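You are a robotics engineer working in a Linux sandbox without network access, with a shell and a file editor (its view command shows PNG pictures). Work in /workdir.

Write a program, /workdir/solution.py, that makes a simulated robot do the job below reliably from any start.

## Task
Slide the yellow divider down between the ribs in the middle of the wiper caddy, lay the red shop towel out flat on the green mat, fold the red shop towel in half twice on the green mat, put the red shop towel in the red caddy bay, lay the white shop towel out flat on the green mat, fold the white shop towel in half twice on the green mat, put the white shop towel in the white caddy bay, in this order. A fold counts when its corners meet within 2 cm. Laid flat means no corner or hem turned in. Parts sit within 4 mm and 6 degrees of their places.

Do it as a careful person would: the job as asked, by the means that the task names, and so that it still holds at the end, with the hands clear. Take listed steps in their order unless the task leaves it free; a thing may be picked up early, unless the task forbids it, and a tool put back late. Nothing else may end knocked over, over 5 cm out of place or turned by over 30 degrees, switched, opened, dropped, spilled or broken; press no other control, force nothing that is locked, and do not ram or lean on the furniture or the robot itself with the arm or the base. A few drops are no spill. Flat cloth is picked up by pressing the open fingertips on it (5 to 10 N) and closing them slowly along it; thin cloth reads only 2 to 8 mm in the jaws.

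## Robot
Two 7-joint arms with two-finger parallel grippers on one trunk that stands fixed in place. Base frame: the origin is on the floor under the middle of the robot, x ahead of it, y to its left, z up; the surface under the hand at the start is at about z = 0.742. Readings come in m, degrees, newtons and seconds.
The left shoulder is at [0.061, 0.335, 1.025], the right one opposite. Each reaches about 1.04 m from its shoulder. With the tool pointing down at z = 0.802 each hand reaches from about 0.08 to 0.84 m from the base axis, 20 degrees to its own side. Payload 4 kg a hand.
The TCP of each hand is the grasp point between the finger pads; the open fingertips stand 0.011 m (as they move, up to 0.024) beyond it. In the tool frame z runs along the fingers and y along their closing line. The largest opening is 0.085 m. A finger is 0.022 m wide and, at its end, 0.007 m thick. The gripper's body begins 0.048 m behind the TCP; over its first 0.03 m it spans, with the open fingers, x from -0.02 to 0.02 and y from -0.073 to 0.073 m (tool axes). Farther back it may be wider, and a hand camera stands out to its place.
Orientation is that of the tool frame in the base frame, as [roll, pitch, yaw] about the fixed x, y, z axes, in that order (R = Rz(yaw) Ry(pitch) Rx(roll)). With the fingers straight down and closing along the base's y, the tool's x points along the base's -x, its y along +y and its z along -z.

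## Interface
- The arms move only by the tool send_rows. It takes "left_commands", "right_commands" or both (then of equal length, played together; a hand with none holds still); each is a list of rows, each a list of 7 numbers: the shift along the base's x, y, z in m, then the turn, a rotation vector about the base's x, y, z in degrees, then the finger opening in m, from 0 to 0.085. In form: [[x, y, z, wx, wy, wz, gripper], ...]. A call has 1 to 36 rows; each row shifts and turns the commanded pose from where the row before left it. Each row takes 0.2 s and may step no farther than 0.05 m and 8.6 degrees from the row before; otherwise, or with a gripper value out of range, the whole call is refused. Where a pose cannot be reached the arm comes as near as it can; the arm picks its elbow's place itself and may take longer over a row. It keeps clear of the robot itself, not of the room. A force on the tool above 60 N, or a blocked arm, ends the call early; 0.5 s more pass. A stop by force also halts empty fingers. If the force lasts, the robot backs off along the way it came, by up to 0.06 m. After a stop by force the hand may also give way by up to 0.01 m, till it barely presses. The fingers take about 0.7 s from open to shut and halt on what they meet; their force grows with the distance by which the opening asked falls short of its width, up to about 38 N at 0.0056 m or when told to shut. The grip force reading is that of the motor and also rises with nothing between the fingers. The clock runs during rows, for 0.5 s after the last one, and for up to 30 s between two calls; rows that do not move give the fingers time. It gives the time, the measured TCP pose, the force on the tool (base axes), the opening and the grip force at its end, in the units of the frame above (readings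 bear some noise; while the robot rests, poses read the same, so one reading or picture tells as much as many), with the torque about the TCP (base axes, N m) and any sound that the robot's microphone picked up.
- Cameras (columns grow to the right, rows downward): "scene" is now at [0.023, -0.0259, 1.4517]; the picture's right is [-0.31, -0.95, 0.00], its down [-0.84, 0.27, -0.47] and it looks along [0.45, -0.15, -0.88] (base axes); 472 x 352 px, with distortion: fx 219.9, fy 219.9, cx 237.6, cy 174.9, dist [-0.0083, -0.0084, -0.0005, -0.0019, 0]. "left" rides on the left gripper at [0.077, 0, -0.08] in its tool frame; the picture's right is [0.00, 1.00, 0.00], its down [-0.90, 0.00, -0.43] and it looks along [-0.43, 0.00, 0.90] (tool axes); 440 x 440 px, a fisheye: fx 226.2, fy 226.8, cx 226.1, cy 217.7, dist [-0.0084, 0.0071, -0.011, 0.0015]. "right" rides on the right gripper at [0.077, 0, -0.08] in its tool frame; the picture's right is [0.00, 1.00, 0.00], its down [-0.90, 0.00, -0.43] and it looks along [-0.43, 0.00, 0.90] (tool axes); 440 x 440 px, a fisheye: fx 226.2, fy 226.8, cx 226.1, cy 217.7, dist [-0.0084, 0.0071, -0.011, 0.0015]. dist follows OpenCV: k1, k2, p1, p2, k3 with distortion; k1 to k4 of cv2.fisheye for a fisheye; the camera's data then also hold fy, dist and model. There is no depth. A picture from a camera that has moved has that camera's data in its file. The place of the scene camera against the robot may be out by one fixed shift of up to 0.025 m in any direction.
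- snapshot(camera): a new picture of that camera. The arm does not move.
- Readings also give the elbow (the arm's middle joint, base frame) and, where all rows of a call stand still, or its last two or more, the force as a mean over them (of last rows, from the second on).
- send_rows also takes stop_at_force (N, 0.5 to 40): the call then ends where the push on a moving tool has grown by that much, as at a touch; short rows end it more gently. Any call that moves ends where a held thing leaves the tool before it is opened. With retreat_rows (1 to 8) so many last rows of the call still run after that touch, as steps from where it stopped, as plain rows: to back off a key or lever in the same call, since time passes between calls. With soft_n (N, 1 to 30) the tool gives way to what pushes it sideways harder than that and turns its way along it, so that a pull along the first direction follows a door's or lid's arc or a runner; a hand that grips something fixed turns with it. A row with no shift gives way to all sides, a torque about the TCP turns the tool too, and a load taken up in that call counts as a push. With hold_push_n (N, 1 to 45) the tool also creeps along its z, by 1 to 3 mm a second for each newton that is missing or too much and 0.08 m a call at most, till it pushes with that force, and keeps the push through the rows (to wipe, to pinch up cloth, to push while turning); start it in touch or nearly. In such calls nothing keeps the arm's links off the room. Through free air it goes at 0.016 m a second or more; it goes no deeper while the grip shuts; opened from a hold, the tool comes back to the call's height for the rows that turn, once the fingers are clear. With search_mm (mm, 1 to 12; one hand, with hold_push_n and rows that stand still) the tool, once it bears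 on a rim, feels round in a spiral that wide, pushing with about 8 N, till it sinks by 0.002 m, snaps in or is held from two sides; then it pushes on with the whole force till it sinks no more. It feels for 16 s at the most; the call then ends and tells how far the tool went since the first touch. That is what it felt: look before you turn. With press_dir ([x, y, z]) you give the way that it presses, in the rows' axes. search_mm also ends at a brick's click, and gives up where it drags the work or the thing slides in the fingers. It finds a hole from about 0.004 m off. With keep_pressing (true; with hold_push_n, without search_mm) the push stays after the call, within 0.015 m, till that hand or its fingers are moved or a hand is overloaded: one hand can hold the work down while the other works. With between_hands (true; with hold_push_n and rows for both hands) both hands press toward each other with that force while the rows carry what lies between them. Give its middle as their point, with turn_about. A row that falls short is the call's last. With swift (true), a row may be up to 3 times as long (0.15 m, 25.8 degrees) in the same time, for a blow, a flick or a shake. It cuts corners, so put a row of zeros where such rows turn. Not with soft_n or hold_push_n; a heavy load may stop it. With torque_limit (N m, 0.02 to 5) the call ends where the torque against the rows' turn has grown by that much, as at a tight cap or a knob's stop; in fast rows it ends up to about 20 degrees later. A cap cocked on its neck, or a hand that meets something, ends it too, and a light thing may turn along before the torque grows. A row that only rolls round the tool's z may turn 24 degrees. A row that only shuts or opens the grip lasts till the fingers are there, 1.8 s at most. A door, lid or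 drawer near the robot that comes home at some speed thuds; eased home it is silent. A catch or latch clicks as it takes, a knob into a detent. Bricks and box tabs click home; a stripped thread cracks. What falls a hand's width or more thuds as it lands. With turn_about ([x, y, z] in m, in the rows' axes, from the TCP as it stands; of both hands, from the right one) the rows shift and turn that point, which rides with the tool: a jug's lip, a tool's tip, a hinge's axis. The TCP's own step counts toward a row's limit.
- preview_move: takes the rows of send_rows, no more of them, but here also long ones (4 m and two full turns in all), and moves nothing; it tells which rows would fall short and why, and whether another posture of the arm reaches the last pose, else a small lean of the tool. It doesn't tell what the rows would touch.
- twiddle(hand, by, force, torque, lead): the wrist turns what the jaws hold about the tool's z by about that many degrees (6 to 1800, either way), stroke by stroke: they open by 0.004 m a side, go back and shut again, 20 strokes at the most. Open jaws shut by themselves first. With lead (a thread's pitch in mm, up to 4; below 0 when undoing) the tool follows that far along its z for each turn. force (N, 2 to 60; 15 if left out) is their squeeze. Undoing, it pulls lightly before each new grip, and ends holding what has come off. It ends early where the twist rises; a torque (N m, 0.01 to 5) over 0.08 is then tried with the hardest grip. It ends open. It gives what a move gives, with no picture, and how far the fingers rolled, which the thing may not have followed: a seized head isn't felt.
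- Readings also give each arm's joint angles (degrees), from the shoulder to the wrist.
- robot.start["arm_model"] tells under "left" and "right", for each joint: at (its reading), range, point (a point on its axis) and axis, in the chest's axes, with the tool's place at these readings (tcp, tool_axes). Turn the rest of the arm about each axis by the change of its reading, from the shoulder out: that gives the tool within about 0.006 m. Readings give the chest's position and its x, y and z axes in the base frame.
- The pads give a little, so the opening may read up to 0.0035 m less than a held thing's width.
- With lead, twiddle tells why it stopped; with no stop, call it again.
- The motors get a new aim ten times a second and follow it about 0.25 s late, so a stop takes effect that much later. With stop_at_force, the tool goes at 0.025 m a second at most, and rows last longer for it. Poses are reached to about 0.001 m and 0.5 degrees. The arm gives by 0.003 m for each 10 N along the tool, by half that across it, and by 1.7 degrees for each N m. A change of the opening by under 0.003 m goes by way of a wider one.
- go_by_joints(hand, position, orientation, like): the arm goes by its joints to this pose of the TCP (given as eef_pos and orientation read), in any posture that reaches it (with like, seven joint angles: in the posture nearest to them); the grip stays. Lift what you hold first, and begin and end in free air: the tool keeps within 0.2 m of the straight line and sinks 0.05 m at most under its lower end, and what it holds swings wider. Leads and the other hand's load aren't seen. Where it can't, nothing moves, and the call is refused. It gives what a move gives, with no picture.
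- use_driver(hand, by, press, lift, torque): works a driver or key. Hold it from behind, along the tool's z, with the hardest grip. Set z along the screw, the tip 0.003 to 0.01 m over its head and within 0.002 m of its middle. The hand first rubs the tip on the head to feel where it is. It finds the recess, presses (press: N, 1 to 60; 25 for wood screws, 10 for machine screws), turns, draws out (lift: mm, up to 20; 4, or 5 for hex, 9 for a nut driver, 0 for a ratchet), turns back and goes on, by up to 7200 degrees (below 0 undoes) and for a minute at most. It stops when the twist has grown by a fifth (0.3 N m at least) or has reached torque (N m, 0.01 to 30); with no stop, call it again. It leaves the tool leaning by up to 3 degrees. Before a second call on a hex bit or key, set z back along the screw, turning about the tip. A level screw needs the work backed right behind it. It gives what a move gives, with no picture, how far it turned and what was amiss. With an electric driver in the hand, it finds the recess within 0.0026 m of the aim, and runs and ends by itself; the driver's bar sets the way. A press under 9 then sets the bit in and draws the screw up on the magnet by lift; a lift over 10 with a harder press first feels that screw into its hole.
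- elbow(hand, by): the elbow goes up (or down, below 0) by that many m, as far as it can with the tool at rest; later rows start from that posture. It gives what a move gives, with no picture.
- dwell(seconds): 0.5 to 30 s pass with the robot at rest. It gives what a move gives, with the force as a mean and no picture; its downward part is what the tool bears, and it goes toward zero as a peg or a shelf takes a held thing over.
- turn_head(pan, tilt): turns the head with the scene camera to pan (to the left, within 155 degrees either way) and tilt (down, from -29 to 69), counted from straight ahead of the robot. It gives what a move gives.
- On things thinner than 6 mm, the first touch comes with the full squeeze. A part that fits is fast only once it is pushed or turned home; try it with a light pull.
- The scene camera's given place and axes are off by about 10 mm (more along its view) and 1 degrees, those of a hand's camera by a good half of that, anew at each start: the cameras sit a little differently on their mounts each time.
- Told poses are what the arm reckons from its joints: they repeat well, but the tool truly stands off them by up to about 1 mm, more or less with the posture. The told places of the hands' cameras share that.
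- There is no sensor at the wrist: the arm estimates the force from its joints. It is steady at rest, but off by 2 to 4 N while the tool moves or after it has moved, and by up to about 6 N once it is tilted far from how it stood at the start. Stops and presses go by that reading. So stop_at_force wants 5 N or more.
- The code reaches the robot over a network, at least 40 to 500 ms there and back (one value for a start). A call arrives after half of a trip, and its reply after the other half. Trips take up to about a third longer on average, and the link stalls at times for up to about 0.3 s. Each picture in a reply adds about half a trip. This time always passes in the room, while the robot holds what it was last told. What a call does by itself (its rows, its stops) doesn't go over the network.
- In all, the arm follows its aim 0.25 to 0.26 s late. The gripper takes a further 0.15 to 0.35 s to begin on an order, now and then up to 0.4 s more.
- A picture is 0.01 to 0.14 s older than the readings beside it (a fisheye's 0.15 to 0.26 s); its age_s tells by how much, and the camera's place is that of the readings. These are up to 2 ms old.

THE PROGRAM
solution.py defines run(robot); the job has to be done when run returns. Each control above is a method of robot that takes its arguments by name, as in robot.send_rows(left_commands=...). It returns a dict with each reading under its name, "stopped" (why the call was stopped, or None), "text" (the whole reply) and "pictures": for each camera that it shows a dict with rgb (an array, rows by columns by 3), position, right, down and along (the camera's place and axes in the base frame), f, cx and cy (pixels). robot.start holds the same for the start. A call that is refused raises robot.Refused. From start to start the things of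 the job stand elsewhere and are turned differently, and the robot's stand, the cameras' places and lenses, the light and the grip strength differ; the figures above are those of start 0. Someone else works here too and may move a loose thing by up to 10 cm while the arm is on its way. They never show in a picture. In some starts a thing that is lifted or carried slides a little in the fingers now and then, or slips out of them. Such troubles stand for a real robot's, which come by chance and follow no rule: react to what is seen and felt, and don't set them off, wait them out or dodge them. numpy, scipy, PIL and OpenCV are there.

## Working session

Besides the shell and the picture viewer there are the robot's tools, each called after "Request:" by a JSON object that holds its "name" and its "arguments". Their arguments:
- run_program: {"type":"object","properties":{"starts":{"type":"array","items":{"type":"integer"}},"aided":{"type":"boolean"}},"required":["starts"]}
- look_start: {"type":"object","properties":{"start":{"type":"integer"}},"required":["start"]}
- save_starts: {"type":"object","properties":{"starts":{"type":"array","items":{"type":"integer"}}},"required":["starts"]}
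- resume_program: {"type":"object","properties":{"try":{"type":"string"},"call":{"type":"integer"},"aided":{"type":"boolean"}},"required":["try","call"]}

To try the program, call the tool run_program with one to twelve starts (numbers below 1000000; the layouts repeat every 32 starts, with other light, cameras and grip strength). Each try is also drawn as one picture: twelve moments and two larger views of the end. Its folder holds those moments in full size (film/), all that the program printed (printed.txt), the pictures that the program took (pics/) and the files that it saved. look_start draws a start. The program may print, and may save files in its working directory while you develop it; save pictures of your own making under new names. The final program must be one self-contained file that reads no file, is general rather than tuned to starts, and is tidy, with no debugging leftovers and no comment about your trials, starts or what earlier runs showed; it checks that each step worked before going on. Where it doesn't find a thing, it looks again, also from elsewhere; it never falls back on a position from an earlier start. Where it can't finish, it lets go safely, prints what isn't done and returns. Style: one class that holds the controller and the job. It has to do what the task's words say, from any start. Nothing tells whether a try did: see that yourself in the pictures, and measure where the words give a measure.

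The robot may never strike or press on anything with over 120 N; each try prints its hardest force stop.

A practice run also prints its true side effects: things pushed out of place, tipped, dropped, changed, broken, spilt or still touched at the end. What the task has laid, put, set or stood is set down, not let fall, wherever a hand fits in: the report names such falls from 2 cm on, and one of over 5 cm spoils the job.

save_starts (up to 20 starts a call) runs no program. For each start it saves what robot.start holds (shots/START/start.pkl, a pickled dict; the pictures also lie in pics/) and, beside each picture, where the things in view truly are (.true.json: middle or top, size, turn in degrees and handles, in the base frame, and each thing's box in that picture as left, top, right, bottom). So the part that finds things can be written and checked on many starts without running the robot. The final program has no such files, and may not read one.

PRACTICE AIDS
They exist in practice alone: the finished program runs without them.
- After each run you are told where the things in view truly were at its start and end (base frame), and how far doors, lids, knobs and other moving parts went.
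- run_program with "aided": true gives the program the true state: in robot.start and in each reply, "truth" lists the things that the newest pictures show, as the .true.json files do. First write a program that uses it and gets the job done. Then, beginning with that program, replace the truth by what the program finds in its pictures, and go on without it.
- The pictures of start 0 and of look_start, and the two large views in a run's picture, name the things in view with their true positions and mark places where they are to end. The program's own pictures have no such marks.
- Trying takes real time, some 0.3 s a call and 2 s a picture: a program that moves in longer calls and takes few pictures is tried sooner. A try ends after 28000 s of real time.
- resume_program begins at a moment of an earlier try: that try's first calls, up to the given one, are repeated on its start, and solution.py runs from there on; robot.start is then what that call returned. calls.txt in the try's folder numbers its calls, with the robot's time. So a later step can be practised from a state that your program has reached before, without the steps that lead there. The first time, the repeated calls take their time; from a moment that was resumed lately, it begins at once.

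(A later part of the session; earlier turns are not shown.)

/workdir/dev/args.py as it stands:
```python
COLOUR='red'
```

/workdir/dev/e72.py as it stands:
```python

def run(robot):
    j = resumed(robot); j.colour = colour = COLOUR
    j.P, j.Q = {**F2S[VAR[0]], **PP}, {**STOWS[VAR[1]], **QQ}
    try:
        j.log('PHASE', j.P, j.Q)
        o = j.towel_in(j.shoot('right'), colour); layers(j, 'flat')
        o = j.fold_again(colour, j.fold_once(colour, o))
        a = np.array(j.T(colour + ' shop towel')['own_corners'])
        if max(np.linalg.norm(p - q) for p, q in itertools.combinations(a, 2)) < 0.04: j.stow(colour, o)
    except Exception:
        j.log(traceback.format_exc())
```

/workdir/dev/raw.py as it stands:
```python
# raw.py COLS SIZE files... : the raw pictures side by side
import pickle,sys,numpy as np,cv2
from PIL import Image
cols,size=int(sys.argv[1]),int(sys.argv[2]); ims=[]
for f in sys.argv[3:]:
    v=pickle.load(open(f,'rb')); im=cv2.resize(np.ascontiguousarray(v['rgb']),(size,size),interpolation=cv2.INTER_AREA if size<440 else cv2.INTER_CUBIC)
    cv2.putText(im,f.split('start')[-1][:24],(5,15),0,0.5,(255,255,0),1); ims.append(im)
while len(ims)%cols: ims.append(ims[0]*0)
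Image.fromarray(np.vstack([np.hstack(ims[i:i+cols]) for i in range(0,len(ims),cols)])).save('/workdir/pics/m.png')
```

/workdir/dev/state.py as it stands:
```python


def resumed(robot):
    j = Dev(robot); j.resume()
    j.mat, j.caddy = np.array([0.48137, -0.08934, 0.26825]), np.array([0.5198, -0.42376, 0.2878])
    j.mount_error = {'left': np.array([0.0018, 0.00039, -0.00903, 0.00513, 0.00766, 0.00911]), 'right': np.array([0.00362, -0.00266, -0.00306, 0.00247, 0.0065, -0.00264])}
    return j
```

View /workdir/pics/m.png

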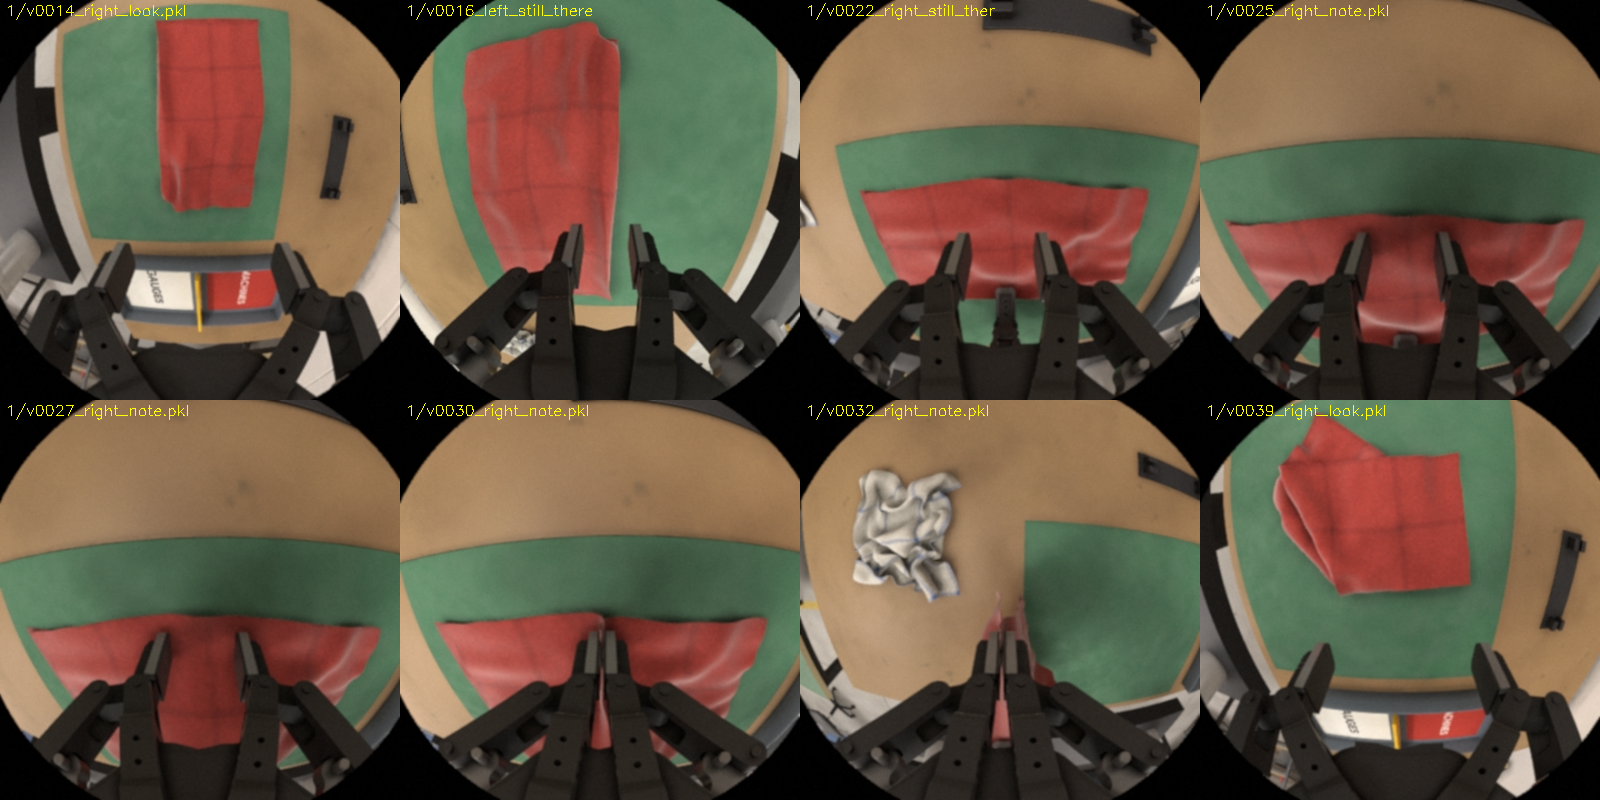

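```bash
cd /workdir && for n in $(seq -w 30 84); do f=$(ls -d runs/0${n}_* 2>/dev/null); [ -z "$f" ] && continue; r=$(for d in $f; do grep -h -o "PHASE F2 max [0-9]*" $d/printed.txt 2>/dev/null | awk '{printf "%s ", $4}'; done); echo "$n ($(echo $f | wc -w)): $r"; done; ls -la --time-style=full-iso -d src_v* | awk '{print $7, $9}'; ls -ld --time-style=full-iso runs/0[5-8]*_start1 | awk '{print substr($7,1,5), $9}' | tr '\n' ' '
```

```text
30 (1): 
31 (1): 
32 (1): 
33 (1): 
34 (1): 
35 (1): 
36 (1): 
37 (1): 
38 (1): 
39 (1): 
40 (1): 
41 (1): 
42 (1): 
43 (1): 
44 (1): 
45 (1): 
46 (1): 
47 (12): 
48 (1): 
49 (1): 
50 (1): 
51 (1): 
52 (1): 
53 (1): 
54 (1): 
55 (1): 
56 (1): 
57 (1): 
58 (1): 
59 (1): 
60 (1): 
61 (1): 
62 (1): 
63 (1): 
64 (1): 
65 (1): 
66 (1): 
67 (1): 
68 (1): 
69 (1): 
70 (12): 
71 (1): 
72 (12): 
73 (1): 
74 (1): 
75 (1): 
76 (1): 
77 (1): 
78 (1): 
79 (1): 
80 (1): 
81 (1): 
82 (1): 
83 (12): 
84 (1): 
20:23:24.599864540 src_v1
08:42:26.604543330 src_v10
08:51:32.300839519 src_v11
22:06:06.639771873 src_v2
23:40:16.004123690 src_v3
01:58:27.005962427 src_v4
03:08:32.318193671 src_v5
05:22:35.965000421 src_v6
06:40:47.875497372 src_v7
07:30:04.347080421 src_v8
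08:20:22.431910652 src_v9
06:05 runs/070_start1 06:25 runs/071_start1 07:11 runs/072_start1 07:41 runs/073_start1 07:48 runs/074_start1 08:12 runs/075_start1 08:17 runs/076_start1 08:23 runs/077_start1 08:25 runs/078_start1 08:36 runs/079_start1 08:40 runs/080_start1 08:45 runs/081_start1 08:57 runs/082_start1 09:25 runs/083_start1 09:40 runs/084_start1 
```

```bash
cd /workdir && for v in v9 v10 v11; do echo "=== $v"; awk '/def fold_again/,/stowing/' src_$v/70_fold.py; done
```

```text
=== v9
    def fold_again(self, colour, outline):
        """Halves the strip into a square whose new crease faces the caddy."""
        far_left, near_left, near_right, far_right = self.corners_of(outline)
        crease = self.on_mat(np.clip(0.537 - self.mat[0], -0.08, 0.08), np.clip(-0.11 - self.mat[1], -0.13, 0.045))
        lying = self.nearest_turn(self.bearing(far_left + near_left - far_right - near_right) + 90, 180.0)
        hem = (far_left + far_right) / 2 + F2_OFFSET * self.unit(lying - 90)
        fold = (near_left + near_right) / 2 + F2_OFFSET * self.unit(lying - 90)
        self.scoop("left", colour, outline, fold, lying, **CREASE_SCOOP)
        tip = self.tip_of(self.aim["left"])
        self.carry({"left": self.reach("left", [*tip[:2], TOUCH_Z + 0.003], lying - 90, 0.0, F2_LEANS[0] * self.unit(lying))})
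        self.scoop("right", colour, outline, hem, lying - 180, **HEM_SCOOP)
        place = self.halve(lying, crease, self.mat[2] + 180, -180.0, F2_LEANS, F2_DROP)
        return self.locate_towel(colour, place, 0.22)

    # ------------------------------------------------------------------ stowing
=== v10
    def fold_again(self, colour, outline):
        """Halves the strip into a square whose new crease faces the caddy. A pinch leaves a flat
        lower layer behind, so the left hand first lifts the fold, which rucks both layers up."""
        far_left, near_left, near_right, far_right = self.corners_of(outline)
        crease = self.on_mat(np.clip(0.537 - self.mat[0], -0.08, 0.08), np.clip(-0.11 - self.mat[1], -0.13, 0.045))
        lying = self.nearest_turn(self.bearing(far_left + near_left - far_right - near_right) + 90, 180.0)
        inward = self.unit(lying)
        fold = (near_left + near_right) / 2 + F2_OFFSET[0] * self.unit(lying - 90)
        hem = (far_left + far_right) / 2 + F2_OFFSET[1] * self.unit(lying - 90)
        fold += (self.depth_in(outline, fold) - CREASE_INSET) * inward

        def at_hem(height=0.0):
            grasp = self.touching("right", hem + HEM_INSET * inward, [lying - 360], F2_GAP)
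            return {"right": self.altered(grasp, by=[0.0, 0.0, height])}

        self.set_on(colour, outline, {"left": self.touching("left", fold, [lying - 180], F2_GAP, -F2_LEANS[0])}, at_hem(0.06))
        self.squeeze(["left"], 8.0)
        self.carry({"left": self.altered(self.aim["left"], by=[*(RIDGE[1] * inward), RIDGE[0]]), "step": 0.012}, {"rows": 1})
        hem = self.hem_seen(colour, hem, inward)
        self.move({**at_hem(0.012), "step": 0.02}, {**at_hem(), "step": 0.006})
        self.squeeze(["right"], F2_PUSH)
        place = self.halve(lying, crease, self.mat[2] + 180, -270.0, F2_LEANS, (TOWEL_SIDE - F2_GAP) / 2)
        return self.locate_towel(colour, place, 0.22)

    # ------------------------------------------------------------------ stowing
=== v11
    def fold_again(self, colour, outline):
        """Halves the strip into a square by laying its right end on its left one."""
        still, _, near, corner = self.corners_of(outline)
        way = self.bearing(still - corner)
        heading, out = self.unit(way), self.unit(way - 90)
        edges = {"left": near + END_INSETS[0] * out, "right": corner - END_INSETS[1] * out}
        yaws, splay = {"left": way - 90, "right": way - 270}, {"left": -END_SPLAY, "right": 0.0}
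        grasps = {hand: self.touching(hand, edge + (END_GAP / 2 - END_BEYOND - self.depth_in(outline, edge)) * heading,
                                      [yaws[hand]], END_GAP, splay[hand], -END_LEAN * heading)
                  for hand, edge in edges.items()}
        self.pinch(colour, outline, grasps, END_PUSH, END_DRIFT * (END_GAP / 2 - 0.003) * heading)
        start = {hand: self.tip_of(self.aim[hand])[:2] for hand in HANDS}
        short = (END_AIM + END_BEYOND - END_GAP) * heading - END_INSETS[1] * out - start["right"]

        def poses(share, height, tilt, gap=0.0, farther=0.0, roll=0.004):
            return {hand: self.reach(hand, [*(start[hand] + share * (still + short) + farther * heading),
                                            TOUCH_Z + height + roll * (hand == "left")],
                                     yaws[hand], gap, tilt * END_TILT * heading + splay[hand] * out) for hand in HANDS}

        self.carry({**poses(0.04, 0.025, 0.0), "step": 0.01}, {**poses(0.2, 0.7 * END_APEX, 0.0), "step": 0.015},
                   {**poses(0.45, END_APEX, 0.0), "step": 0.015}, {"rows": 2})
        still = self.corner_near(colour, still, way)
        self.carry({**poses(0.62, 0.85 * END_APEX, 0.5), "step": 0.015}, {**poses(0.85, 0.45 * END_APEX, 0.9), "step": 0.015},
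                   {**poses(1.0, 0.01, 1.0, roll=0.012), "step": 0.01})
        self.let_go({**poses(1.0, 0.016, 1.0, END_LOOSE, roll=0.012), "rows": 4, "ramp": True})
        self.move({**poses(1.0, 0.004, 0.0, END_LOOSE, 0.008, 0.016), "step": 0.005},
                  {**poses(1.0, 0.004, 0.0, END_LOOSE, 0.06, 0.016), "step": 0.005},
                  {**poses(1.0, 0.06, 0.0, END_LOOSE, 0.07), "step": 0.015}, poses(1.0, 0.12, 0.0, END_LOOSE, 0.07))
        self.fly(left=self.parking("left"))
        return self.locate_towel(colour, still - 0.07 * (heading + out), 0.22)

    # ------------------------------------------------------------------ stowing
```

```bash
cd /workdir && for n in $(seq 47 83); do f=$(ls -d runs/0${n}_* 2>/dev/null); for d in $f; do r=$(grep -h -E "F2|fold_again.*max|second" $d/printed.txt 2>/dev/null | grep -i -E "max|meet" | head -2 | cut -c1-120 | tr '\n' '|'); [ -n "$r" ] && echo "$(basename $d): $r"; done; done | head -70; ls runs/083_start1; cat ph.sh last.sh
```

```text
calls.txt
film
film.png
log.txt
pics
printed.txt
solution.py
v0004_left_look.pkl
v0006_left_look.pkl
v0008_left_look.pkl
v0010_left_look.pkl
v0012_right_look.pkl
v0014_right_look.pkl
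v0016_right_look.pkl
v0018_right_look.pkl
v0020_right_look.pkl
v0022_right_look.pkl
v0024_right_look.pkl
v0026_right_look.pkl
v0028_right_come_over.pkl
v0034_right_seat_divider.pkl
v0037_right_line_up.pkl
v0043_right_look.pkl
v0045_left_look.pkl
v0047_left_still_there.pkl
v0056_right_look.pkl
v0058_left_still_there.pkl
v0069_right_look.pkl
v0071_left_still_there.pkl
v0082_right_look.pkl
v0088_right_look.pkl
v0090_left_still_there.pkl
v0098_right_look.pkl
v0100_left_still_there.pkl
v0111_right_look.pkl
v0119_right_look.pkl
v0121_left_still_there.pkl
v0127_right_note.pkl
v0130_right_note.pkl
v0135_right_look.pkl
v0137_right_look.pkl
v0139_right_still_there.pkl
v0143_right_note.pkl
v0145_right_note.pkl
v0147_right_note.pkl
v0149_right_note.pkl
v0153_right_look_stowed.pkl
v0155_left_look.pkl
v0157_left_still_there.pkl
v0165_right_look.pkl
v0167_right_look.pkl
v0169_left_still_there.pkl
v0180_right_look.pkl
v0182_left_still_there.pkl
v0193_right_look.pkl
v0199_right_look.pkl
v0201_left_still_there.pkl
v0212_right_look.pkl
v0214_left_still_there.pkl
v0220_right_note.pkl
v0223_right_note.pkl
v0225_right_note.pkl
v0227_right_note.pkl
v0233_right_look.pkl
v0235_right_look.pkl
v0237_right_look.pkl
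v0241_left_look.pkl
v0243_right_look.pkl
v0245_right_look.pkl
#!/bin/bash
cd /workdir; date; d=$(ls runs | tail -1 | cut -c1-3); for r in runs/${d}_*; do echo "== $r"; grep -h "${1:-PHASE\|TROUBLE\|DONE\|Error\|GAPS\|VAR}" $r/log.txt | cut -c4-${2:-130}; done
#!/bin/bash
cd /workdir; date; d=$(ls -d runs/* | tail -1); grep -h "PHASE\|TROUBLE\|Error\|squeeze\|!!" $d/log.txt | cut -c1-220; python3 dev/raw.py ${2:-4} ${3:-360} $(ls $d/v*.pkl | tail -${1:-8})
```

```bash
cd /workdir && for n in $(seq 47 83); do f=$(ls -d runs/0${n}_* 2>/dev/null); for d in $f; do r=$(grep -h -E "PHASE F2" $d/log.txt 2>/dev/null | head -2 | cut -c4-75 | tr '\n' '|'); [ -n "$r" ] && echo "$(basename $d): $r"; done; done | head -70; cat dev/b4.py; cat dev/b6.py; cat ex.sh mk.sh
```

```text
047_start1: PHASE F2 max 30 head [ -8.   1.  -5. -23.] out [-1.  1. 10.  7.] z [ 2. |PHASE F2 max 181 head [   5.   -4. -171.  -11.] out [ 4.  3. 42.  7.] z |
047_start14: PHASE F2 max 135 head [   6.    0. -108.   -6.] out [ -2.   1. -74.  11.|
047_start15: PHASE F2 max 100 head [  -3.   -1.  -72. -100.] out [-3.  2.  4. -5.] z |PHASE F2 max 32 head [  6.   2. -11. -23.] out [ 2. -5.  8.  7.] z [ 1. |
047_start2: PHASE F2 max 134 head [   3.   -5. -106.  -98.] out [ -2.  -1. -79. -29.|PHASE F2 max 31 head [ -0. -13. -11. -19.] out [  2.   6.   7. -14.] z [|
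047_start21: PHASE F2 max 28 head [ -9.  -3.  -2. -13.] out [-3. -0. 10. 12.] z [ 1. |PHASE F2 max 177 head [   8.    3. -167.  -13.] out [-3.  1. 21.  5.] z |
047_start23: PHASE F2 max 19 head [ -4.   4.  -6. -12.] out [-2.  1.  8.  9.] z [1. 1|PHASE F2 max 30 head [  5.   2. -11. -21.] out [ 1. -1. 12. 12.] z [ 1. |
047_start3: PHASE F2 max 191 head [   6.    1.  -63. -181.] out [  1.   2. -35.  40.|PHASE F2 max 231 head [   6.    1.  -88. -225.] out [-13.   1.   5.  -4.|
047_start6: PHASE F2 max 153 head [  13.   -0.   -7. -108.] out [ -3.   4. -25. -93.|
047_start8: PHASE F2 max 251 head [   6.   -0.  -36. -244.] out [ -5.   2. -14. -28.|PHASE F2 max 237 head [   1.   -1.  -70. -234.] out [  2.  -4.   4. -17.|
047_start9: PHASE F2 max 189 head [   3.    4.   -6. -179.] out [ 2.  1. -8. 45.] z |
050_start2: PHASE F2 max 13 head [ 2. -1. -7.  6.] out [-4.  2. -7. -4.] z [1. 1. 9.|
051_start2: PHASE F2 max 42 head [  3.  -1. -11.  25.] out [ -4.   1.   6. -12.] z [|
052_start2: PHASE F2 red d [37. 37. 40. 55. 55. 76.] rel [ 12 -37   1] [-30  27   5]|
053_start2: PHASE F2 max 50 head [ 22.  21. -28.   6.] out [-0.  3.  2. 14.] z [1. 1|
054_start2: PHASE F2 max 55 head [ -0.  -0. -49. -17.] out [  2.   7. -17.   8.] z [|
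055_start2: PHASE F2 max 37 head [ -1.  -1. -32. -16.] out [-16. -12.  -3.   1.] z [|
056_start2: PHASE F2 max 25 head [16. 19. -2.  8.] out [-5. -1. -3. -1.] z [ 1.  2. |
058_start2: PHASE F2 max 17 head [ 5.  6. 10. 17.] out [-4. -1. -0.  5.] z [ 1.  2. |
059_start2: PHASE F2 max 17 head [-14. -13.  -9.  -2.] out [-10.  -7.  -6.  -1.] z [|PHASE F2 max 16 head [-15. -16.  -4. -10.] out [-10.  -6.  -2.  -2.] z [|
060_start2: PHASE F2 max 17 head [-14. -13.  -9.  -2.] out [-10.  -7.  -6.  -1.] z [|
061_start2: PHASE F2 max 17 head [-14. -13.  -9.  -2.] out [-10.  -7.  -6.  -1.] z [|PHASE F2 max 14 head [-20. -18. -10. -11.] out [-14.  -9.  -6.  -9.] z [|
062_start2: PHASE F2 max 14 head [-10.  -8.  -0.  -1.] out [-8. -3.  0. -3.] z [1. 1|
063_start2: PHASE F2 max 14 head [-10.  -8.  -0.  -1.] out [-8. -3. -0. -3.] z [1. 1|
064_start2: PHASE F2 max 17 head [-14. -13.  -9.  -2.] out [-10.  -7.  -6.  -1.] z [|
065_start2: PHASE F2 max 17 head [-14. -13.  -9.  -2.] out [-10.  -7.  -6.  -1.] z [|
067_start2: PHASE F2 max 14 head [-10.  -8.  -0.  -1.] out [-8. -3. -0. -3.] z [1. 1|
068_start2: PHASE F2 max 47 head [-39. -40. -43. -56.] out [ 12.   8. -35. -10.] z [|
069_start2: PHASE F2 max 16 head [-56. -56. -55. -67.] out [ -9.  -9. -10. -19.] z [|
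070_start0: PHASE F2 max 61 x [-29. -25.  27.  28.] y [  2. -15.  -2.  16.] z [1. 1.|
070_start1: PHASE F2 max 11 x [-5.  3. -1.  4.] y [ 2. -4. -0.  2.] z [2. 2. 7. 4.] |PHASE F2 max 120 x [-45.  53.  35. -42.] y [ 32. -36. -20.  24.] z [1. 1|
070_start14: PHASE F2 max 35 x [-14. -15.  11.  19.] y [ 2. -4.  0.  2.] z [2. 1. 4. |PHASE F2 max 57 x [-10.  18.  20. -28.] y [  2. -13. -10.  21.] z [ 8.  |
070_start15: PHASE F2 max 35 x [ -9. -14.   4.  20.] y [ 2. -5. -0.  4.] z [2. 1. 6. |PHASE F2 max 102 x [-26.  30.  44. -48.] y [ 18. -21. -19.  22.] z [7. 1|
070_start21: PHASE F2 max 69 x [-35.  20.  30. -16.] y [  6. -14. -16.  24.] z [1. 1.|
070_start23: PHASE F2 max 155 x [-77.  47.  78. -47.] y [-20. -18. -14.  52.] z [ 2. |
070_start3: PHASE F2 max 52 x [-15. -24.  21.  17.] y [-11. -15.  11.  15.] z [1. 1.|
070_start6: PHASE F2 max 166 x [-42.  50.  72. -80.] y [-22. -14. -16.  52.] z [1. 1|
070_start8: PHASE F2 max 19 x [-4. -6.  4.  6.] y [  6.   2. -12.   4.] z [2. 1. 6. |PHASE F2 max 41 x [-11.  13.  17. -19.] y [ 2. -6. -8. 12.] z [2. 1. 1. |
071_start1: PHASE F2 max 29 x [  1. -13.  -1.  13.] y [ 1. -6. -1.  6.] z [1. 1. 8. |
072_start0: PHASE F2 max 29 x [-13.   7.   0.   6.] y [-11.  -5.   5.  11.] z [3. 1.|
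072_start1: PHASE F2 max 142 x [-53.  65.  51. -62.] y [-22. -20.  -2.  44.] z [3. 1|
072_start14: PHASE F2 max 100 x [-47.  42.  40. -35.] y [  6. -32.  -7.  32.] z [1. 1|
072_start15: PHASE F2 max 110 x [-37.  36.  51. -49.] y [ 23. -21. -24.  22.] z [1. 7|
072_start2: PHASE F2 max 150 x [-88.  62.  41. -16.] y [-12. -24.  -4.  38.] z [1. 1|
072_start21: PHASE F2 max 100 x [-18.  57. -15. -25.] y [ 30. -36. -10.  14.] z [ 1. |
072_start3: PHASE F2 max 103 x [-66.  24.  36.   6.] y [-13.  -7.  -6.  26.] z [1. 1|
072_start6: PHASE F2 max 45 x [-15.   5.  17.  -7.] y [ 12. -24.  -6.  18.] z [ 1. 1|
072_start8: PHASE F2 max 148 x [-13.  57.  36. -79.] y [ 26. -34. -16.  24.] z [-1. |PHASE F2 max 96 x [-26.  36.  36. -46.] y [ 14. -25. -16.  26.] z [1. 1.|
072_start9: PHASE F2 max 86 x [-35.  42.  23. -31.] y [ -8. -13. -11.  33.] z [1. 1.|
073_start1: PHASE F2 max 242 x [-144  90  96 -44] y [-29 -32   2  58] z [  1   1   4|
074_start1: PHASE F2 max 145 x [-23  49  40 -67] y [ 22 -38 -34  49] z [  1   1   4 |
075_start1: PHASE F2 max 52 x [  2   6   1 -10] y [ -2 -16 -15  33] z [  1   1   6  |
077_start1: PHASE F2 max 112 x [-58  46  46 -34] y [-39 -17  -6  63] z [  1   1   3 |
080_start1: PHASE F2 max 60 x [-26 -17  12  30] y [ 23 -13 -12   1] z [  2   1   4  |
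081_start1: PHASE F2 max 177 x [-56  10  22  23] y [-116  44  30  42] z [ 20  12   4|
082_start1: PHASE F2h max 11 x [ -5  -1   4   2] y [ -2  -3  -0   6] z [  2   2   7 |
083_start0: PHASE F2 max 187 x [-42  79  66 -102] y [ 26 -24 -24  22] z [ -1   1   4|PHASE F2 max 192 x [-69  84  81 -96] y [ 24 -36 -18  30] z [  1   1   1 |
083_start1: PHASE F2 max 18 x [ -2  -9   7   3] y [  0  -7   2   5] z [  1   1   3  |
083_start14: PHASE F2 max 152 x [-84  66  45 -28] y [ 10 -10 -16  16] z [  1   5   9 |
083_start15: PHASE F2 max 20 x [  1  -1  -1   2] y [  3  -2 -11   9] z [  2   1   5  |PHASE F2 max 175 x [-55  -2  95 -39] y [ -3 -47 -31  81] z [  1   1   1 |
083_start18: PHASE F2 max 236 x [  9 -105  82  13] y [  2  68 -75   5] z [  2   1  18|
083_start21: PHASE F2 max 210 x [ -9  89  23 -104] y [ 16 -63  28  20] z [  4   3   4|
083_start23: PHASE F2 max 88 x [-30  33  31 -34] y [ -2  -7 -25  34] z [  8   1   3  |
083_start6: PHASE F2 max 37 x [-15  -8   7  17] y [  8 -13  -9  14] z [  1   1   4  |
083_start9: PHASE F2 max 125 x [-30  41  48 -60] y [  8 -25 -22  40] z [  3   2   5 |PHASE F2 max 70 x [ -6  11  31 -36] y [ 15 -19  -9  12] z [  1   1   1  |


import random, inspect
G = globals()
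LIMIT = 760
def vary(j, **choices):
    picked = {k: random.choice(v) for k, v in choices.items()}
    G.update(picked); j.log('   VAR', picked)
def layers(j, tag):
    t = j.T(j.colour + ' shop towel')
    if not t: return
    a = 1000 * np.array(t['own_corners'])
    if tag == 'flat':
        m = a.mean(axis=0); ang = np.degrees(np.arctan2(a[:, 1] - m[1], a[:, 0] - m[0]))
        j.order = list(np.argsort(ang))
        j.log('   PHASE flat', j.colour, 't', j.robot.t, 'sides', np.linalg.norm(a - np.roll(a, -1, 0), axis=1).round(), 'diag', np.round([np.linalg.norm(a[0] - a[2]), np.linalg.norm(a[1] - a[3])]), 'z', (a[:, 2] - 742).round(), 'top', t['top_z'], 'open', t['lies_open'])
        return
    a = a[j.order]; d = sorted(np.linalg.norm(p - q) for p, q in itertools.combinations(a, 2)); m = a.mean(axis=0)
    f = lambda v: '[' + ' '.join('%3.0f' % x for x in v) + ']'
    j.log('   PHASE', tag, 'max %.0f' % (d[1] if tag == 'F1' else d[-1]), 'x', f(a[:, 0] - m[0]), 'y', f(a[:, 1] - m[1]), 'z', f(a[:, 2] - 742), 'at', f(m[:2]), 'top', t['top_z'], t['lies_open'], 'gap %.1f %.1f' % (1000 * j.gap('left'), 1000 * j.gap('right')))
def wrap(name, tag=None, after=None, **choices):
    base = getattr(Dev, name)
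    def f(s, *a, **k):
        if choices: vary(s, **choices)
        if a and isinstance(a[0], str) and a[0] in ('red', 'white'): s.colour = a[0]
        s.log('   DO', name, 't', s.robot.t)
        if s.robot.t > LIMIT and name in ('hang_and_lay', 'drag', 'shake_out', 'insert_divider'): raise TimeoutError
        try: r = base(s, *a, **k)
        except RuntimeError as e:
            s.log('   TROUBLE in', name, e); raise
        if tag: layers(s, tag)
        if after: after(s)
        return r
    setattr(Dev, name, f)
def carry(s, *legs):
    who, up = [f.function for f in inspect.stack(0)[1:3]]
    second = who == 'halve' and up == 'fold_again'
    if second and len(legs) == 4: s.shoot('right'); s.shoot('left'); layers(s, 'pinched')
    if who == 'stow' and len(legs) == 3: s.shoot('right'); layers(s, 'taken')
    TowelJob.carry(s, *legs)
    if who == 'stow': s.shoot('right'); layers(s, {3: 'lifted', 2: 'hung'}.get(len(legs), 'in'))
    if second: s.shoot('right'); layers(s, 'hanging' if len(legs) == 4 else 'laid')
Dev.carry = carry
def squeeze(s, *a, **k):
    if inspect.stack(0)[1].function == 'fold_again': s.shoot('right'); layers(s, 'peeled')
    TowelJob.squeeze(s, *a, **k)
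Dev.squeeze = squeeze
Dev.unevenness = lambda s, o: s.log('   unevenness =', TowelJob.unevenness(s, o)) or TowelJob.unevenness(s, o)
trace('is_folded', 'divider_is_seated', 'slide_in', 'line_up', 'choose_hold', 'divider_between', 'pick_up_fallen')
def setup(F1={}, F2={}, ST={}):
    for n in ('hang_and_lay', 'drag', 'shake_out', 'pull_apart', 'insert_divider', 'level_divider', 'stand_up', 'locate_caddy', 'withdraw'): wrap(n)
    wrap('spread', 'flat'); wrap('fold_once', 'F1', **F1); wrap('fold_again', 'F2', **F2); wrap('stow', 'stowed', **ST)
def run(robot):
    j = Dev(robot)
    try:
        j.work()
        j.log('DONE t', j.robot.t)
    except Exception:
        j.log(traceback.format_exc())
        j.withdraw()

LIMIT = 470
def note(s, tag, cam='right'):
    s.shoot(cam); layers(s, tag)
def carry(s, *legs):
    who, up = [f.function for f in inspect.stack(0)[1:3]]
    second = who == 'halve' and up == 'fold_again'
    if second and len(legs) == 4: note(s, 'pinched')
    if who == 'stow' and len(legs) == 3: note(s, 'taken')
    TowelJob.carry(s, *legs)
    if who == 'fold_again': note(s, 'ridge')
    if who == 'stow': note(s, {3: 'lifted', 2: 'hung'}.get(len(legs), 'in'))
    if second: note(s, 'hanging' if len(legs) == 4 else 'laid')
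Dev.carry = carry
Dev.squeeze = TowelJob.squeeze
def put_away(s, colour):
    o = s.spread(colour, s.locate_towel(colour))
    for step in (s.fold_once, s.fold_again):
        for _ in range(2):
            try:
                o = step(colour, o); break
            except RuntimeError:
                s.give_up_cloth(); o = s.locate_towel(colour, o.mean(axis=0))
    s.is_folded(o, 2)
    s.locate_caddy()
    s.stow(colour, o)
Dev.put_away = put_away
setup()
#!/bin/bash
# ex.sh "python lines" [nomock]
cd /workdir; printf "\nPP = {}; QQ = {}\n$1\n" > dev/var.py; ./mk.sh dev/state.py dev/b4.py dev/v1.py dev/e72.py dev/args.py dev/var.py; python3 dev/mock.py runs/070_start1/v0078*
#!/bin/bash
# mk.sh experiment-files...
cd /workdir; cat src/[0-8]*.py dev/devbase.py dev/which.py "$@" > solution.py; python3 -m py_compile solution.py; date
```

```bash
cd /workdir && ./ex.sh "VAR='RB'; PP=dict(leans=(18.0, 9.0), pull=0.012)" | tail -3
```

```text
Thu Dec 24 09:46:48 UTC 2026
9
mock time 67
```

Request:
{"name": "resume_program", "arguments": {"try": "070_start1", "call": 78, "aided": true}}

```text
start 1: the program ran to its end; ended at 294 s after 51 calls; force stops 0; side effects: none; picture: runs/085_start1/film.png
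truly, at the start (base frame, m): yellow divider middle [0.764, -0.128, 0.774], turned -91.0 degrees; red shop towel middle [0.404, 0.232, 0.754], its own corners [[0.333, 0.3, 0.747], [0.352, 0.215, 0.766], [0.497, 0.167, 0.741], [0.465, 0.313, 0.741]], 27% lying open; green mat top [0.483, -0.09, 0.742], turned -90.0 degrees; red caddy bay top [0.62, -0.425, 0.744], turned -90.0 degrees; white shop towel middle [0.653, 0.291, 0.751], its own corners [[0.562, 0.201, 0.741], [0.713, 0.191, 0.741], [0.751, 0.347, 0.741], [0.627, 0.369, 0.76]], 33% lying open; white caddy bay top [0.42, -0.425, 0.744], turned -90.0 degrees; wiper caddy middle [0.52, -0.425, 0.762], turned -90.0 degrees; divider rest middle [0.764, -0.128, 0.751], turned -91.0 degrees
truly, at the end (base frame, m): yellow divider middle [0.52, -0.424, 0.774], turned -90.0 degrees; red shop towel middle [0.627, -0.411, 0.751], its own corners [[0.549, -0.359, 0.748], [0.641, -0.326, 0.798], [0.677, -0.329, 0.802], [0.537, -0.378, 0.749]], 31% lying open; green mat top [0.483, -0.09, 0.742], turned -90.0 degrees; red caddy bay top [0.62, -0.425, 0.744], turned -90.0 degrees; white shop towel middle [0.653, 0.291, 0.751], its own corners [[0.562, 0.201, 0.741], [0.713, 0.191, 0.741], [0.751, 0.347, 0.741], [0.627, 0.37, 0.76]], 33% lying open; white caddy bay top [0.42, -0.425, 0.744], turned -90.0 degrees; wiper caddy middle [0.52, -0.425, 0.762], turned -90.0 degrees; divider rest middle [0.764, -0.128, 0.751], turned -91.0 degrees
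```

```bash
cd /workdir && ./last.sh 12 4 400
```

```text
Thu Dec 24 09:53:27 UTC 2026
PHASE {'kind': 'retract', 'gap': 0.04, 'insets': (0.016, 0.0), 'leans': (18.0, 9.0), 'turns': (-180.0, -360.0), 'lift': 0.008, 'pull': 0.012, 'push': 10.0, 'on': 0.004} {'side': -180, 'turn': 90, 'width': 0.036, 'beyond'
   PHASE flat red t 0 sides [302. 294. 292. 300.] diag [426. 414.] z [1. 1. 1. 4.] top 0.75 open 0.99
[5] t=193.5 squeeze<pinch | l13 [0.4892, 0.059, 0.7672] F=[-1.7, -0.1, 9.2] gap=2.0 g=43.8 j7=35 | r13 [0.5056, -0.2063, 0.7674] F=[0.8, 1.3, 8.2] gap=2.3 g=4.2 j7=50
   PHASE F1 max 29 x [-21   8   8   4] y [-152 -147 149 150] z [  1   1   5   1] at [606 -71] top 0.756 0.53 gap 85.1 85.1
[18] t=229.4 squeeze<fold_again | l12 [0.4801, -0.0717, 0.7692] F=[-0.2, 2.8, 10.6] gap=2.3 g=43.8 j7=94
   PHASE crease max 296 x [-16   7   7   3] y [-149 -143 146 146] z [  1   1   5   1] at [594 -69] top 0.765 0.49 gap 2.3 39.6
   PHASE edge moved 29.0
   PHASE ridge max 281 x [-16   6   6   4] y [-142 -133 138 138] z [  1   1   5   1] at [592 -69] top 0.773 0.47 gap 2.3 39.6
[25] t=238.8 squeeze<fold_again | r11 [0.5833, -0.0691, 0.7688] F=[-0.9, 0.5, 10.0] gap=10.6 g=43.8 j7=-18
   PHASE pinched max 250 x [-18   4   8   6] y [-126 -115 117 123] z [  1   1   4   1] at [606 -74] top 0.774 0.44 gap 2.3 10.6
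   PHASE hanging max 36 x [-23   7   6  10] y [ -1  -6   8  -0] z [ 28  46  44  43] at [615 125] top 0.929 0.07 gap 2.3 10.6
   PHASE F2 max 36 x [-21   0   7  13] y [  9  -6   1  -4] z [  1   1   6   2] at [615  10] top 0.759 0.27 gap 85.1 85.1
[40] t=270.6 squeeze<pinch | r11 [0.4879, -0.0518, 0.768] F=[-4.3, 2.2, 14.3] gap=5.3 g=8.8 j7=41
   PHASE taken max 35 x [-20   1   7  13] y [ 10  -8   2  -4] z [  1   1   6   2] at [614  12] top 0.764 0.27 gap 85.1 1.7
   PHASE hung max 126 x [ 23  50 -41 -32] y [ 35  46 -37 -44] z [  1   3  30  11] at [593 -247] top 0.917 0.14 gap 85.1 1.7
   PHASE in max 158 x [ 40  76 -64 -52] y [ 22  19 -30 -11] z [ 56  60   7   6] at [601 -348] top 0.802 0.3 gap 85.1 1.7
   PHASE stowed max 158 x [ 40  76 -64 -52] y [ 22  19 -30 -11] z [ 56  60   7   6] at [601 -348] top 0.802 0.31 gap 85.1 85.1
```

View /workdir/pics/m.png

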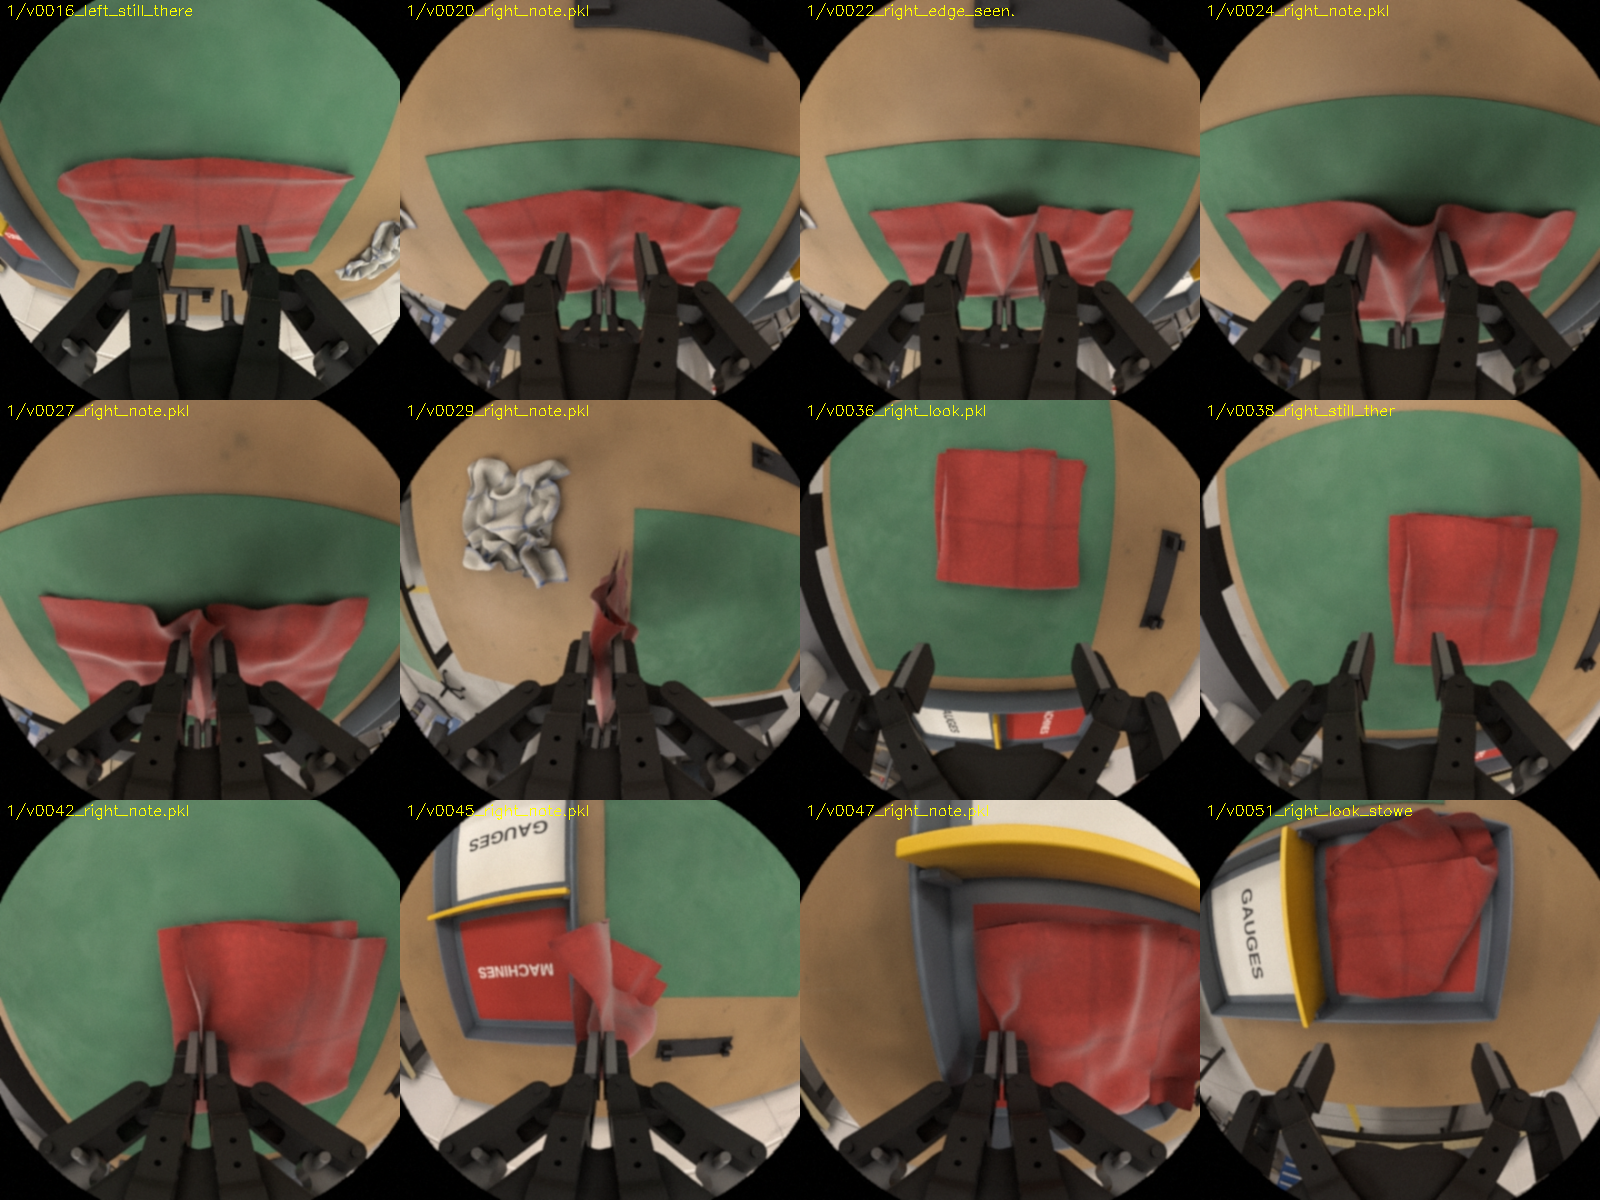

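```bash
cd /workdir && sed -n 1,22p runs/085_start1/log.txt | cut -c1-230; echo; sed -n 1,16p runs/084_start1/log.txt | cut -c1-230; grep -h torque runs/08[45]_start1/log.txt
```

```text
PHASE {'kind': 'retract', 'gap': 0.04, 'insets': (0.016, 0.0), 'leans': (18.0, 9.0), 'turns': (-180.0, -360.0), 'lift': 0.008, 'pull': 0.012, 'push': 10.0, 'on': 0.004} {'side': -180, 'turn': 90, 'width': 0.036, 'beyond': 0.007, '
[1] shoot right run
   PHASE flat red t 0 sides [302. 294. 292. 300.] diag [426. 414.] z [1. 1. 1. 4.] top 0.75 open 0.99
   DO fold_once t 0
[2] t=181.2 fly<set_on | l16 [0.4885, 0.0598, 0.8256] F=[1.6, 0.9, -0.5] gap=45.2 g=0.2 j7=37 | r16 [0.5043, -0.2069, 0.8262] F=[-0.6, 1.0, 1.0] gap=45.2 g=0.1 j7=54
[3] shoot left still_there
[4] t=183.3 set_on<pinch | l6 [0.4885, 0.0609, 0.7657] F=[-1.0, -0.2, -1.0] gap=45.2 g=0.1 j7=35 | r6 [0.5043, -0.2067, 0.7661] F=[1.4, -0.5, 2.5] gap=45.2 g=0.1 j7=50
[5] t=193.5 squeeze<pinch | l13 [0.4892, 0.059, 0.7672] F=[-1.7, -0.1, 9.2] gap=2.0 g=43.8 j7=35 | r13 [0.5056, -0.2063, 0.7674] F=[0.8, 1.3, 8.2] gap=2.3 g=4.2 j7=50
[6] t=195.0 let_go<take_hold | l2 [0.4886, 0.0602, 0.7698] F=[0.0, -1.3, -0.8] gap=2.0 g=43.4 j7=35 | r2 [0.5045, -0.2071, 0.7713] F=[-0.4, 0.9, 1.2] gap=1.7 g=43.3 j7=51
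[7] t=200.3 carry<carry | l23 [0.7196, 0.0699, 0.925] F=[-1.1, -3.2, -0.1] gap=2.0 g=43.8 j7=64 | r23 [0.7225, -0.2054, 0.9232] F=[-0.7, 3.1, 2.2] gap=1.7 g=44.4 j7=72
[8] t=205.8 carry<carry | l23 [0.4726, 0.0676, 0.7738] F=[1.0, -2.6, 0.9] gap=2.0 g=43.9 j7=-13 | r23 [0.4734, -0.2079, 0.7722] F=[1.4, 2.6, 1.8] gap=1.7 g=43.5 j7=24
[9] t=207.1 let_go<halve | l3 [0.4718, 0.0692, 0.7746] F=[0.1, -1.7, -0.7] gap=20.8 g=0.0 j7=-12 | r3 [0.4729, -0.2084, 0.7746] F=[0.8, 0.1, 0.0] gap=20.8 g=0.0 j7=24
[10] t=208.7 let_go<halve | l5 [0.4434, 0.0689, 0.8068] F=[-0.5, -0.2, -1.2] gap=20.8 g=0.2 j7=-12 | r5 [0.445, -0.2081, 0.8084] F=[0.1, 0.2, 0.9] gap=20.8 g=0.0 j7=23
[11] t=209.9 halve<fold_once | l2 [0.4434, 0.0692, 0.8774] F=[0.5, -0.1, -0.8] gap=20.8 g=0.1 j7=-1 | r2 [0.4459, -0.2083, 0.8784] F=[-0.1, 0.3, 0.0] gap=20.8 g=0.0 j7=22
[12] t=214.1 fly<halve | l12 [0.4503, 0.5495, 1.012] F=[-0.5, 0.9, -0.4] gap=85.1 g=0.1 j7=120
[13] t=217.5 fly<look | l6 [0.4494, 0.5509, 1.0117] F=[-0.1, 1.8, 0.4] gap=85.1 g=0.1 j7=121 | r6 [0.5364, -0.1369, 0.9625] F=[-0.3, 0.8, 0.1] gap=85.1 g=0.1 j7=62
[14] shoot right look
   TRUTH seen red [[0.61, 0.079, 0.743], [0.585, -0.223, 0.743], [0.614, -0.218, 0.743], [0.614, 0.078, 0.747]] open 0.53 top 0.756
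   PHASE F1 max 29 x [-21   8   8   4] y [-152 -147 149 150] z [  1   1   5   1] at [606 -71] top 0.756 0.53 gap 85.1 85.1
   DO fold_again t 217.5
[15] t=222.3 fly<set_on | l19 [0.4783, -0.0701, 0.8283] F=[1.6, 0.0, 0.0] gap=40.3 g=0.1 j7=100 | r19 [0.6192, -0.0705, 0.8185] F=[-1.1, 0.8, 1.7] gap=39.6 g=0.1 j7=-19
[16] shoot left still_there

PHASE {'kind': 'scoop', 'gap': 0.04, 'insets': (0.0, 0.022), 'leans': (35.0, 0.0), 'turns': (-90.0, -360.0), 'lift': 0.055, 'pull': 0.003, 'push': 12.0, 'width': 0.03, 'tilt': 0.5} {'side': -90, 'turn': -90, 'width': 0.045, 'beyon
[1] shoot right run
   PHASE flat red t 0 sides [302. 294. 292. 300.] diag [426. 414.] z [1. 1. 1. 4.] top 0.75 open 0.99
   DO fold_once t 0
[2] t=181.2 fly<set_on | l16 [0.4889, 0.0606, 0.8258] F=[1.6, 0.2, -1.0] gap=45.2 g=0.2 j7=37 | r16 [0.5043, -0.2076, 0.826] F=[-0.9, 0.9, 1.0] gap=45.2 g=0.1 j7=54
[3] shoot left still_there
[4] t=183.3 set_on<pinch | l6 [0.4883, 0.061, 0.7656] F=[-0.6, 0.1, -0.5] gap=45.2 g=0.1 j7=35 | r6 [0.5044, -0.2068, 0.7664] F=[1.6, -0.1, 2.2] gap=45.2 g=0.1 j7=50
[5] t=189.5 squeeze<pinch | l13 [0.4908, 0.059, 0.7672] F=[-0.7, 1.3, 8.8] gap=2.0 g=43.8 j7=35 | r13 [0.5059, -0.2061, 0.7674] F=[2.0, 1.2, 7.4] gap=1.7 g=43.6 j7=50
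[6] t=190.6 let_go<take_hold | l2 [0.4886, 0.0601, 0.7695] F=[0.4, -1.1, -0.6] gap=2.0 g=44.1 j7=35 | r2 [0.5048, -0.2069, 0.7709] F=[1.2, 1.3, 0.9] gap=1.7 g=44.3 j7=50
[7] t=195.8 carry<carry | l23 [0.7188, 0.0688, 0.9254] F=[0.1, -4.4, -0.6] gap=2.0 g=43.8 j7=64 | r23 [0.7211, -0.2031, 0.9233] F=[-0.9, 3.7, 1.4] gap=1.7 g=44.2 j7=71
[8] t=201.6 carry<carry | l23 [0.4729, 0.0653, 0.7739] F=[-1.4, -4.4, 1.1] gap=2.0 g=43.9 j7=-18 | r23 [0.4737, -0.2064, 0.773] F=[1.8, 3.8, 2.5] gap=1.7 g=43.7 j7=24
[9] t=202.8 let_go<halve | l3 [0.4726, 0.0686, 0.7755] F=[-0.2, -0.1, -0.8] gap=20.8 g=0.0 j7=-16 | r3 [0.4732, -0.2082, 0.7746] F=[1.5, 1.3, 0.5] gap=20.8 g=0.0 j7=24
[10] t=204.6 let_go<halve | l5 [0.4439, 0.0682, 0.8087] F=[0.4, 0.3, -0.2] gap=20.8 g=0.1 j7=-16 | r5 [0.4453, -0.2078, 0.8076] F=[2.7, -0.3, 0.8] gap=20.8 g=0.2 j7=23
[11] t=205.8 halve<fold_once | l2 [0.4437, 0.0674, 0.8788] F=[-0.2, -0.6, -1.1] gap=20.8 g=0.1 j7=-1 | r2 [0.4456, -0.208, 0.8782] F=[0.7, 0.2, 1.1] gap=20.8 g=0.0 j7=21
[12] t=209.5 fly<halve | l12 [0.4496, 0.5495, 1.0127] F=[-0.5, 0.1, -0.9] gap=85.1 g=0.0 j7=121
[13] t=212.2 fly<look | l6 [0.4499, 0.5497, 1.0135] F=[-0.9, -0.7, -0.4] gap=85.1 g=0.1 j7=121 | r6 [0.5361, -0.1368, 0.9623] F=[-0.7, 0.5, 2.3] gap=84.8 g=0.1 j7=62
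   torque [-0.2, -0.25, -0.11] [0.12, 0.24, -0.01]
   torque [-0.17, -0.31, 0.01] [0.17, 0.17, -0.06]
   torque [-0.21, -0.18, -0.02] [-0.09, 0.02, -0.19]
   torque [0.18, -0.45, 0.2] [0.06, 0.18, -0.11]
   torque [-0.13, -0.39, -0.05] [0.05, 0.16, 0.0]
   torque [-0.22, -0.09, -0.05] [0.0, -0.1, 0.0]
   torque [-0.15, -0.09, -0.04] [-0.25, -0.01, -0.11]
   torque [0.36, -0.23, 0.15] [-0.1, 0.24, 0.0]
   torque [0.02, -0.18, -0.04] [-0.02, 0.08, -0.03]
   torque [0.1, -0.19, -0.05] [-0.09, 0.15, 0.07]
   torque [0.03, -0.19, -0.08] [0.06, 0.1, -0.12]
```

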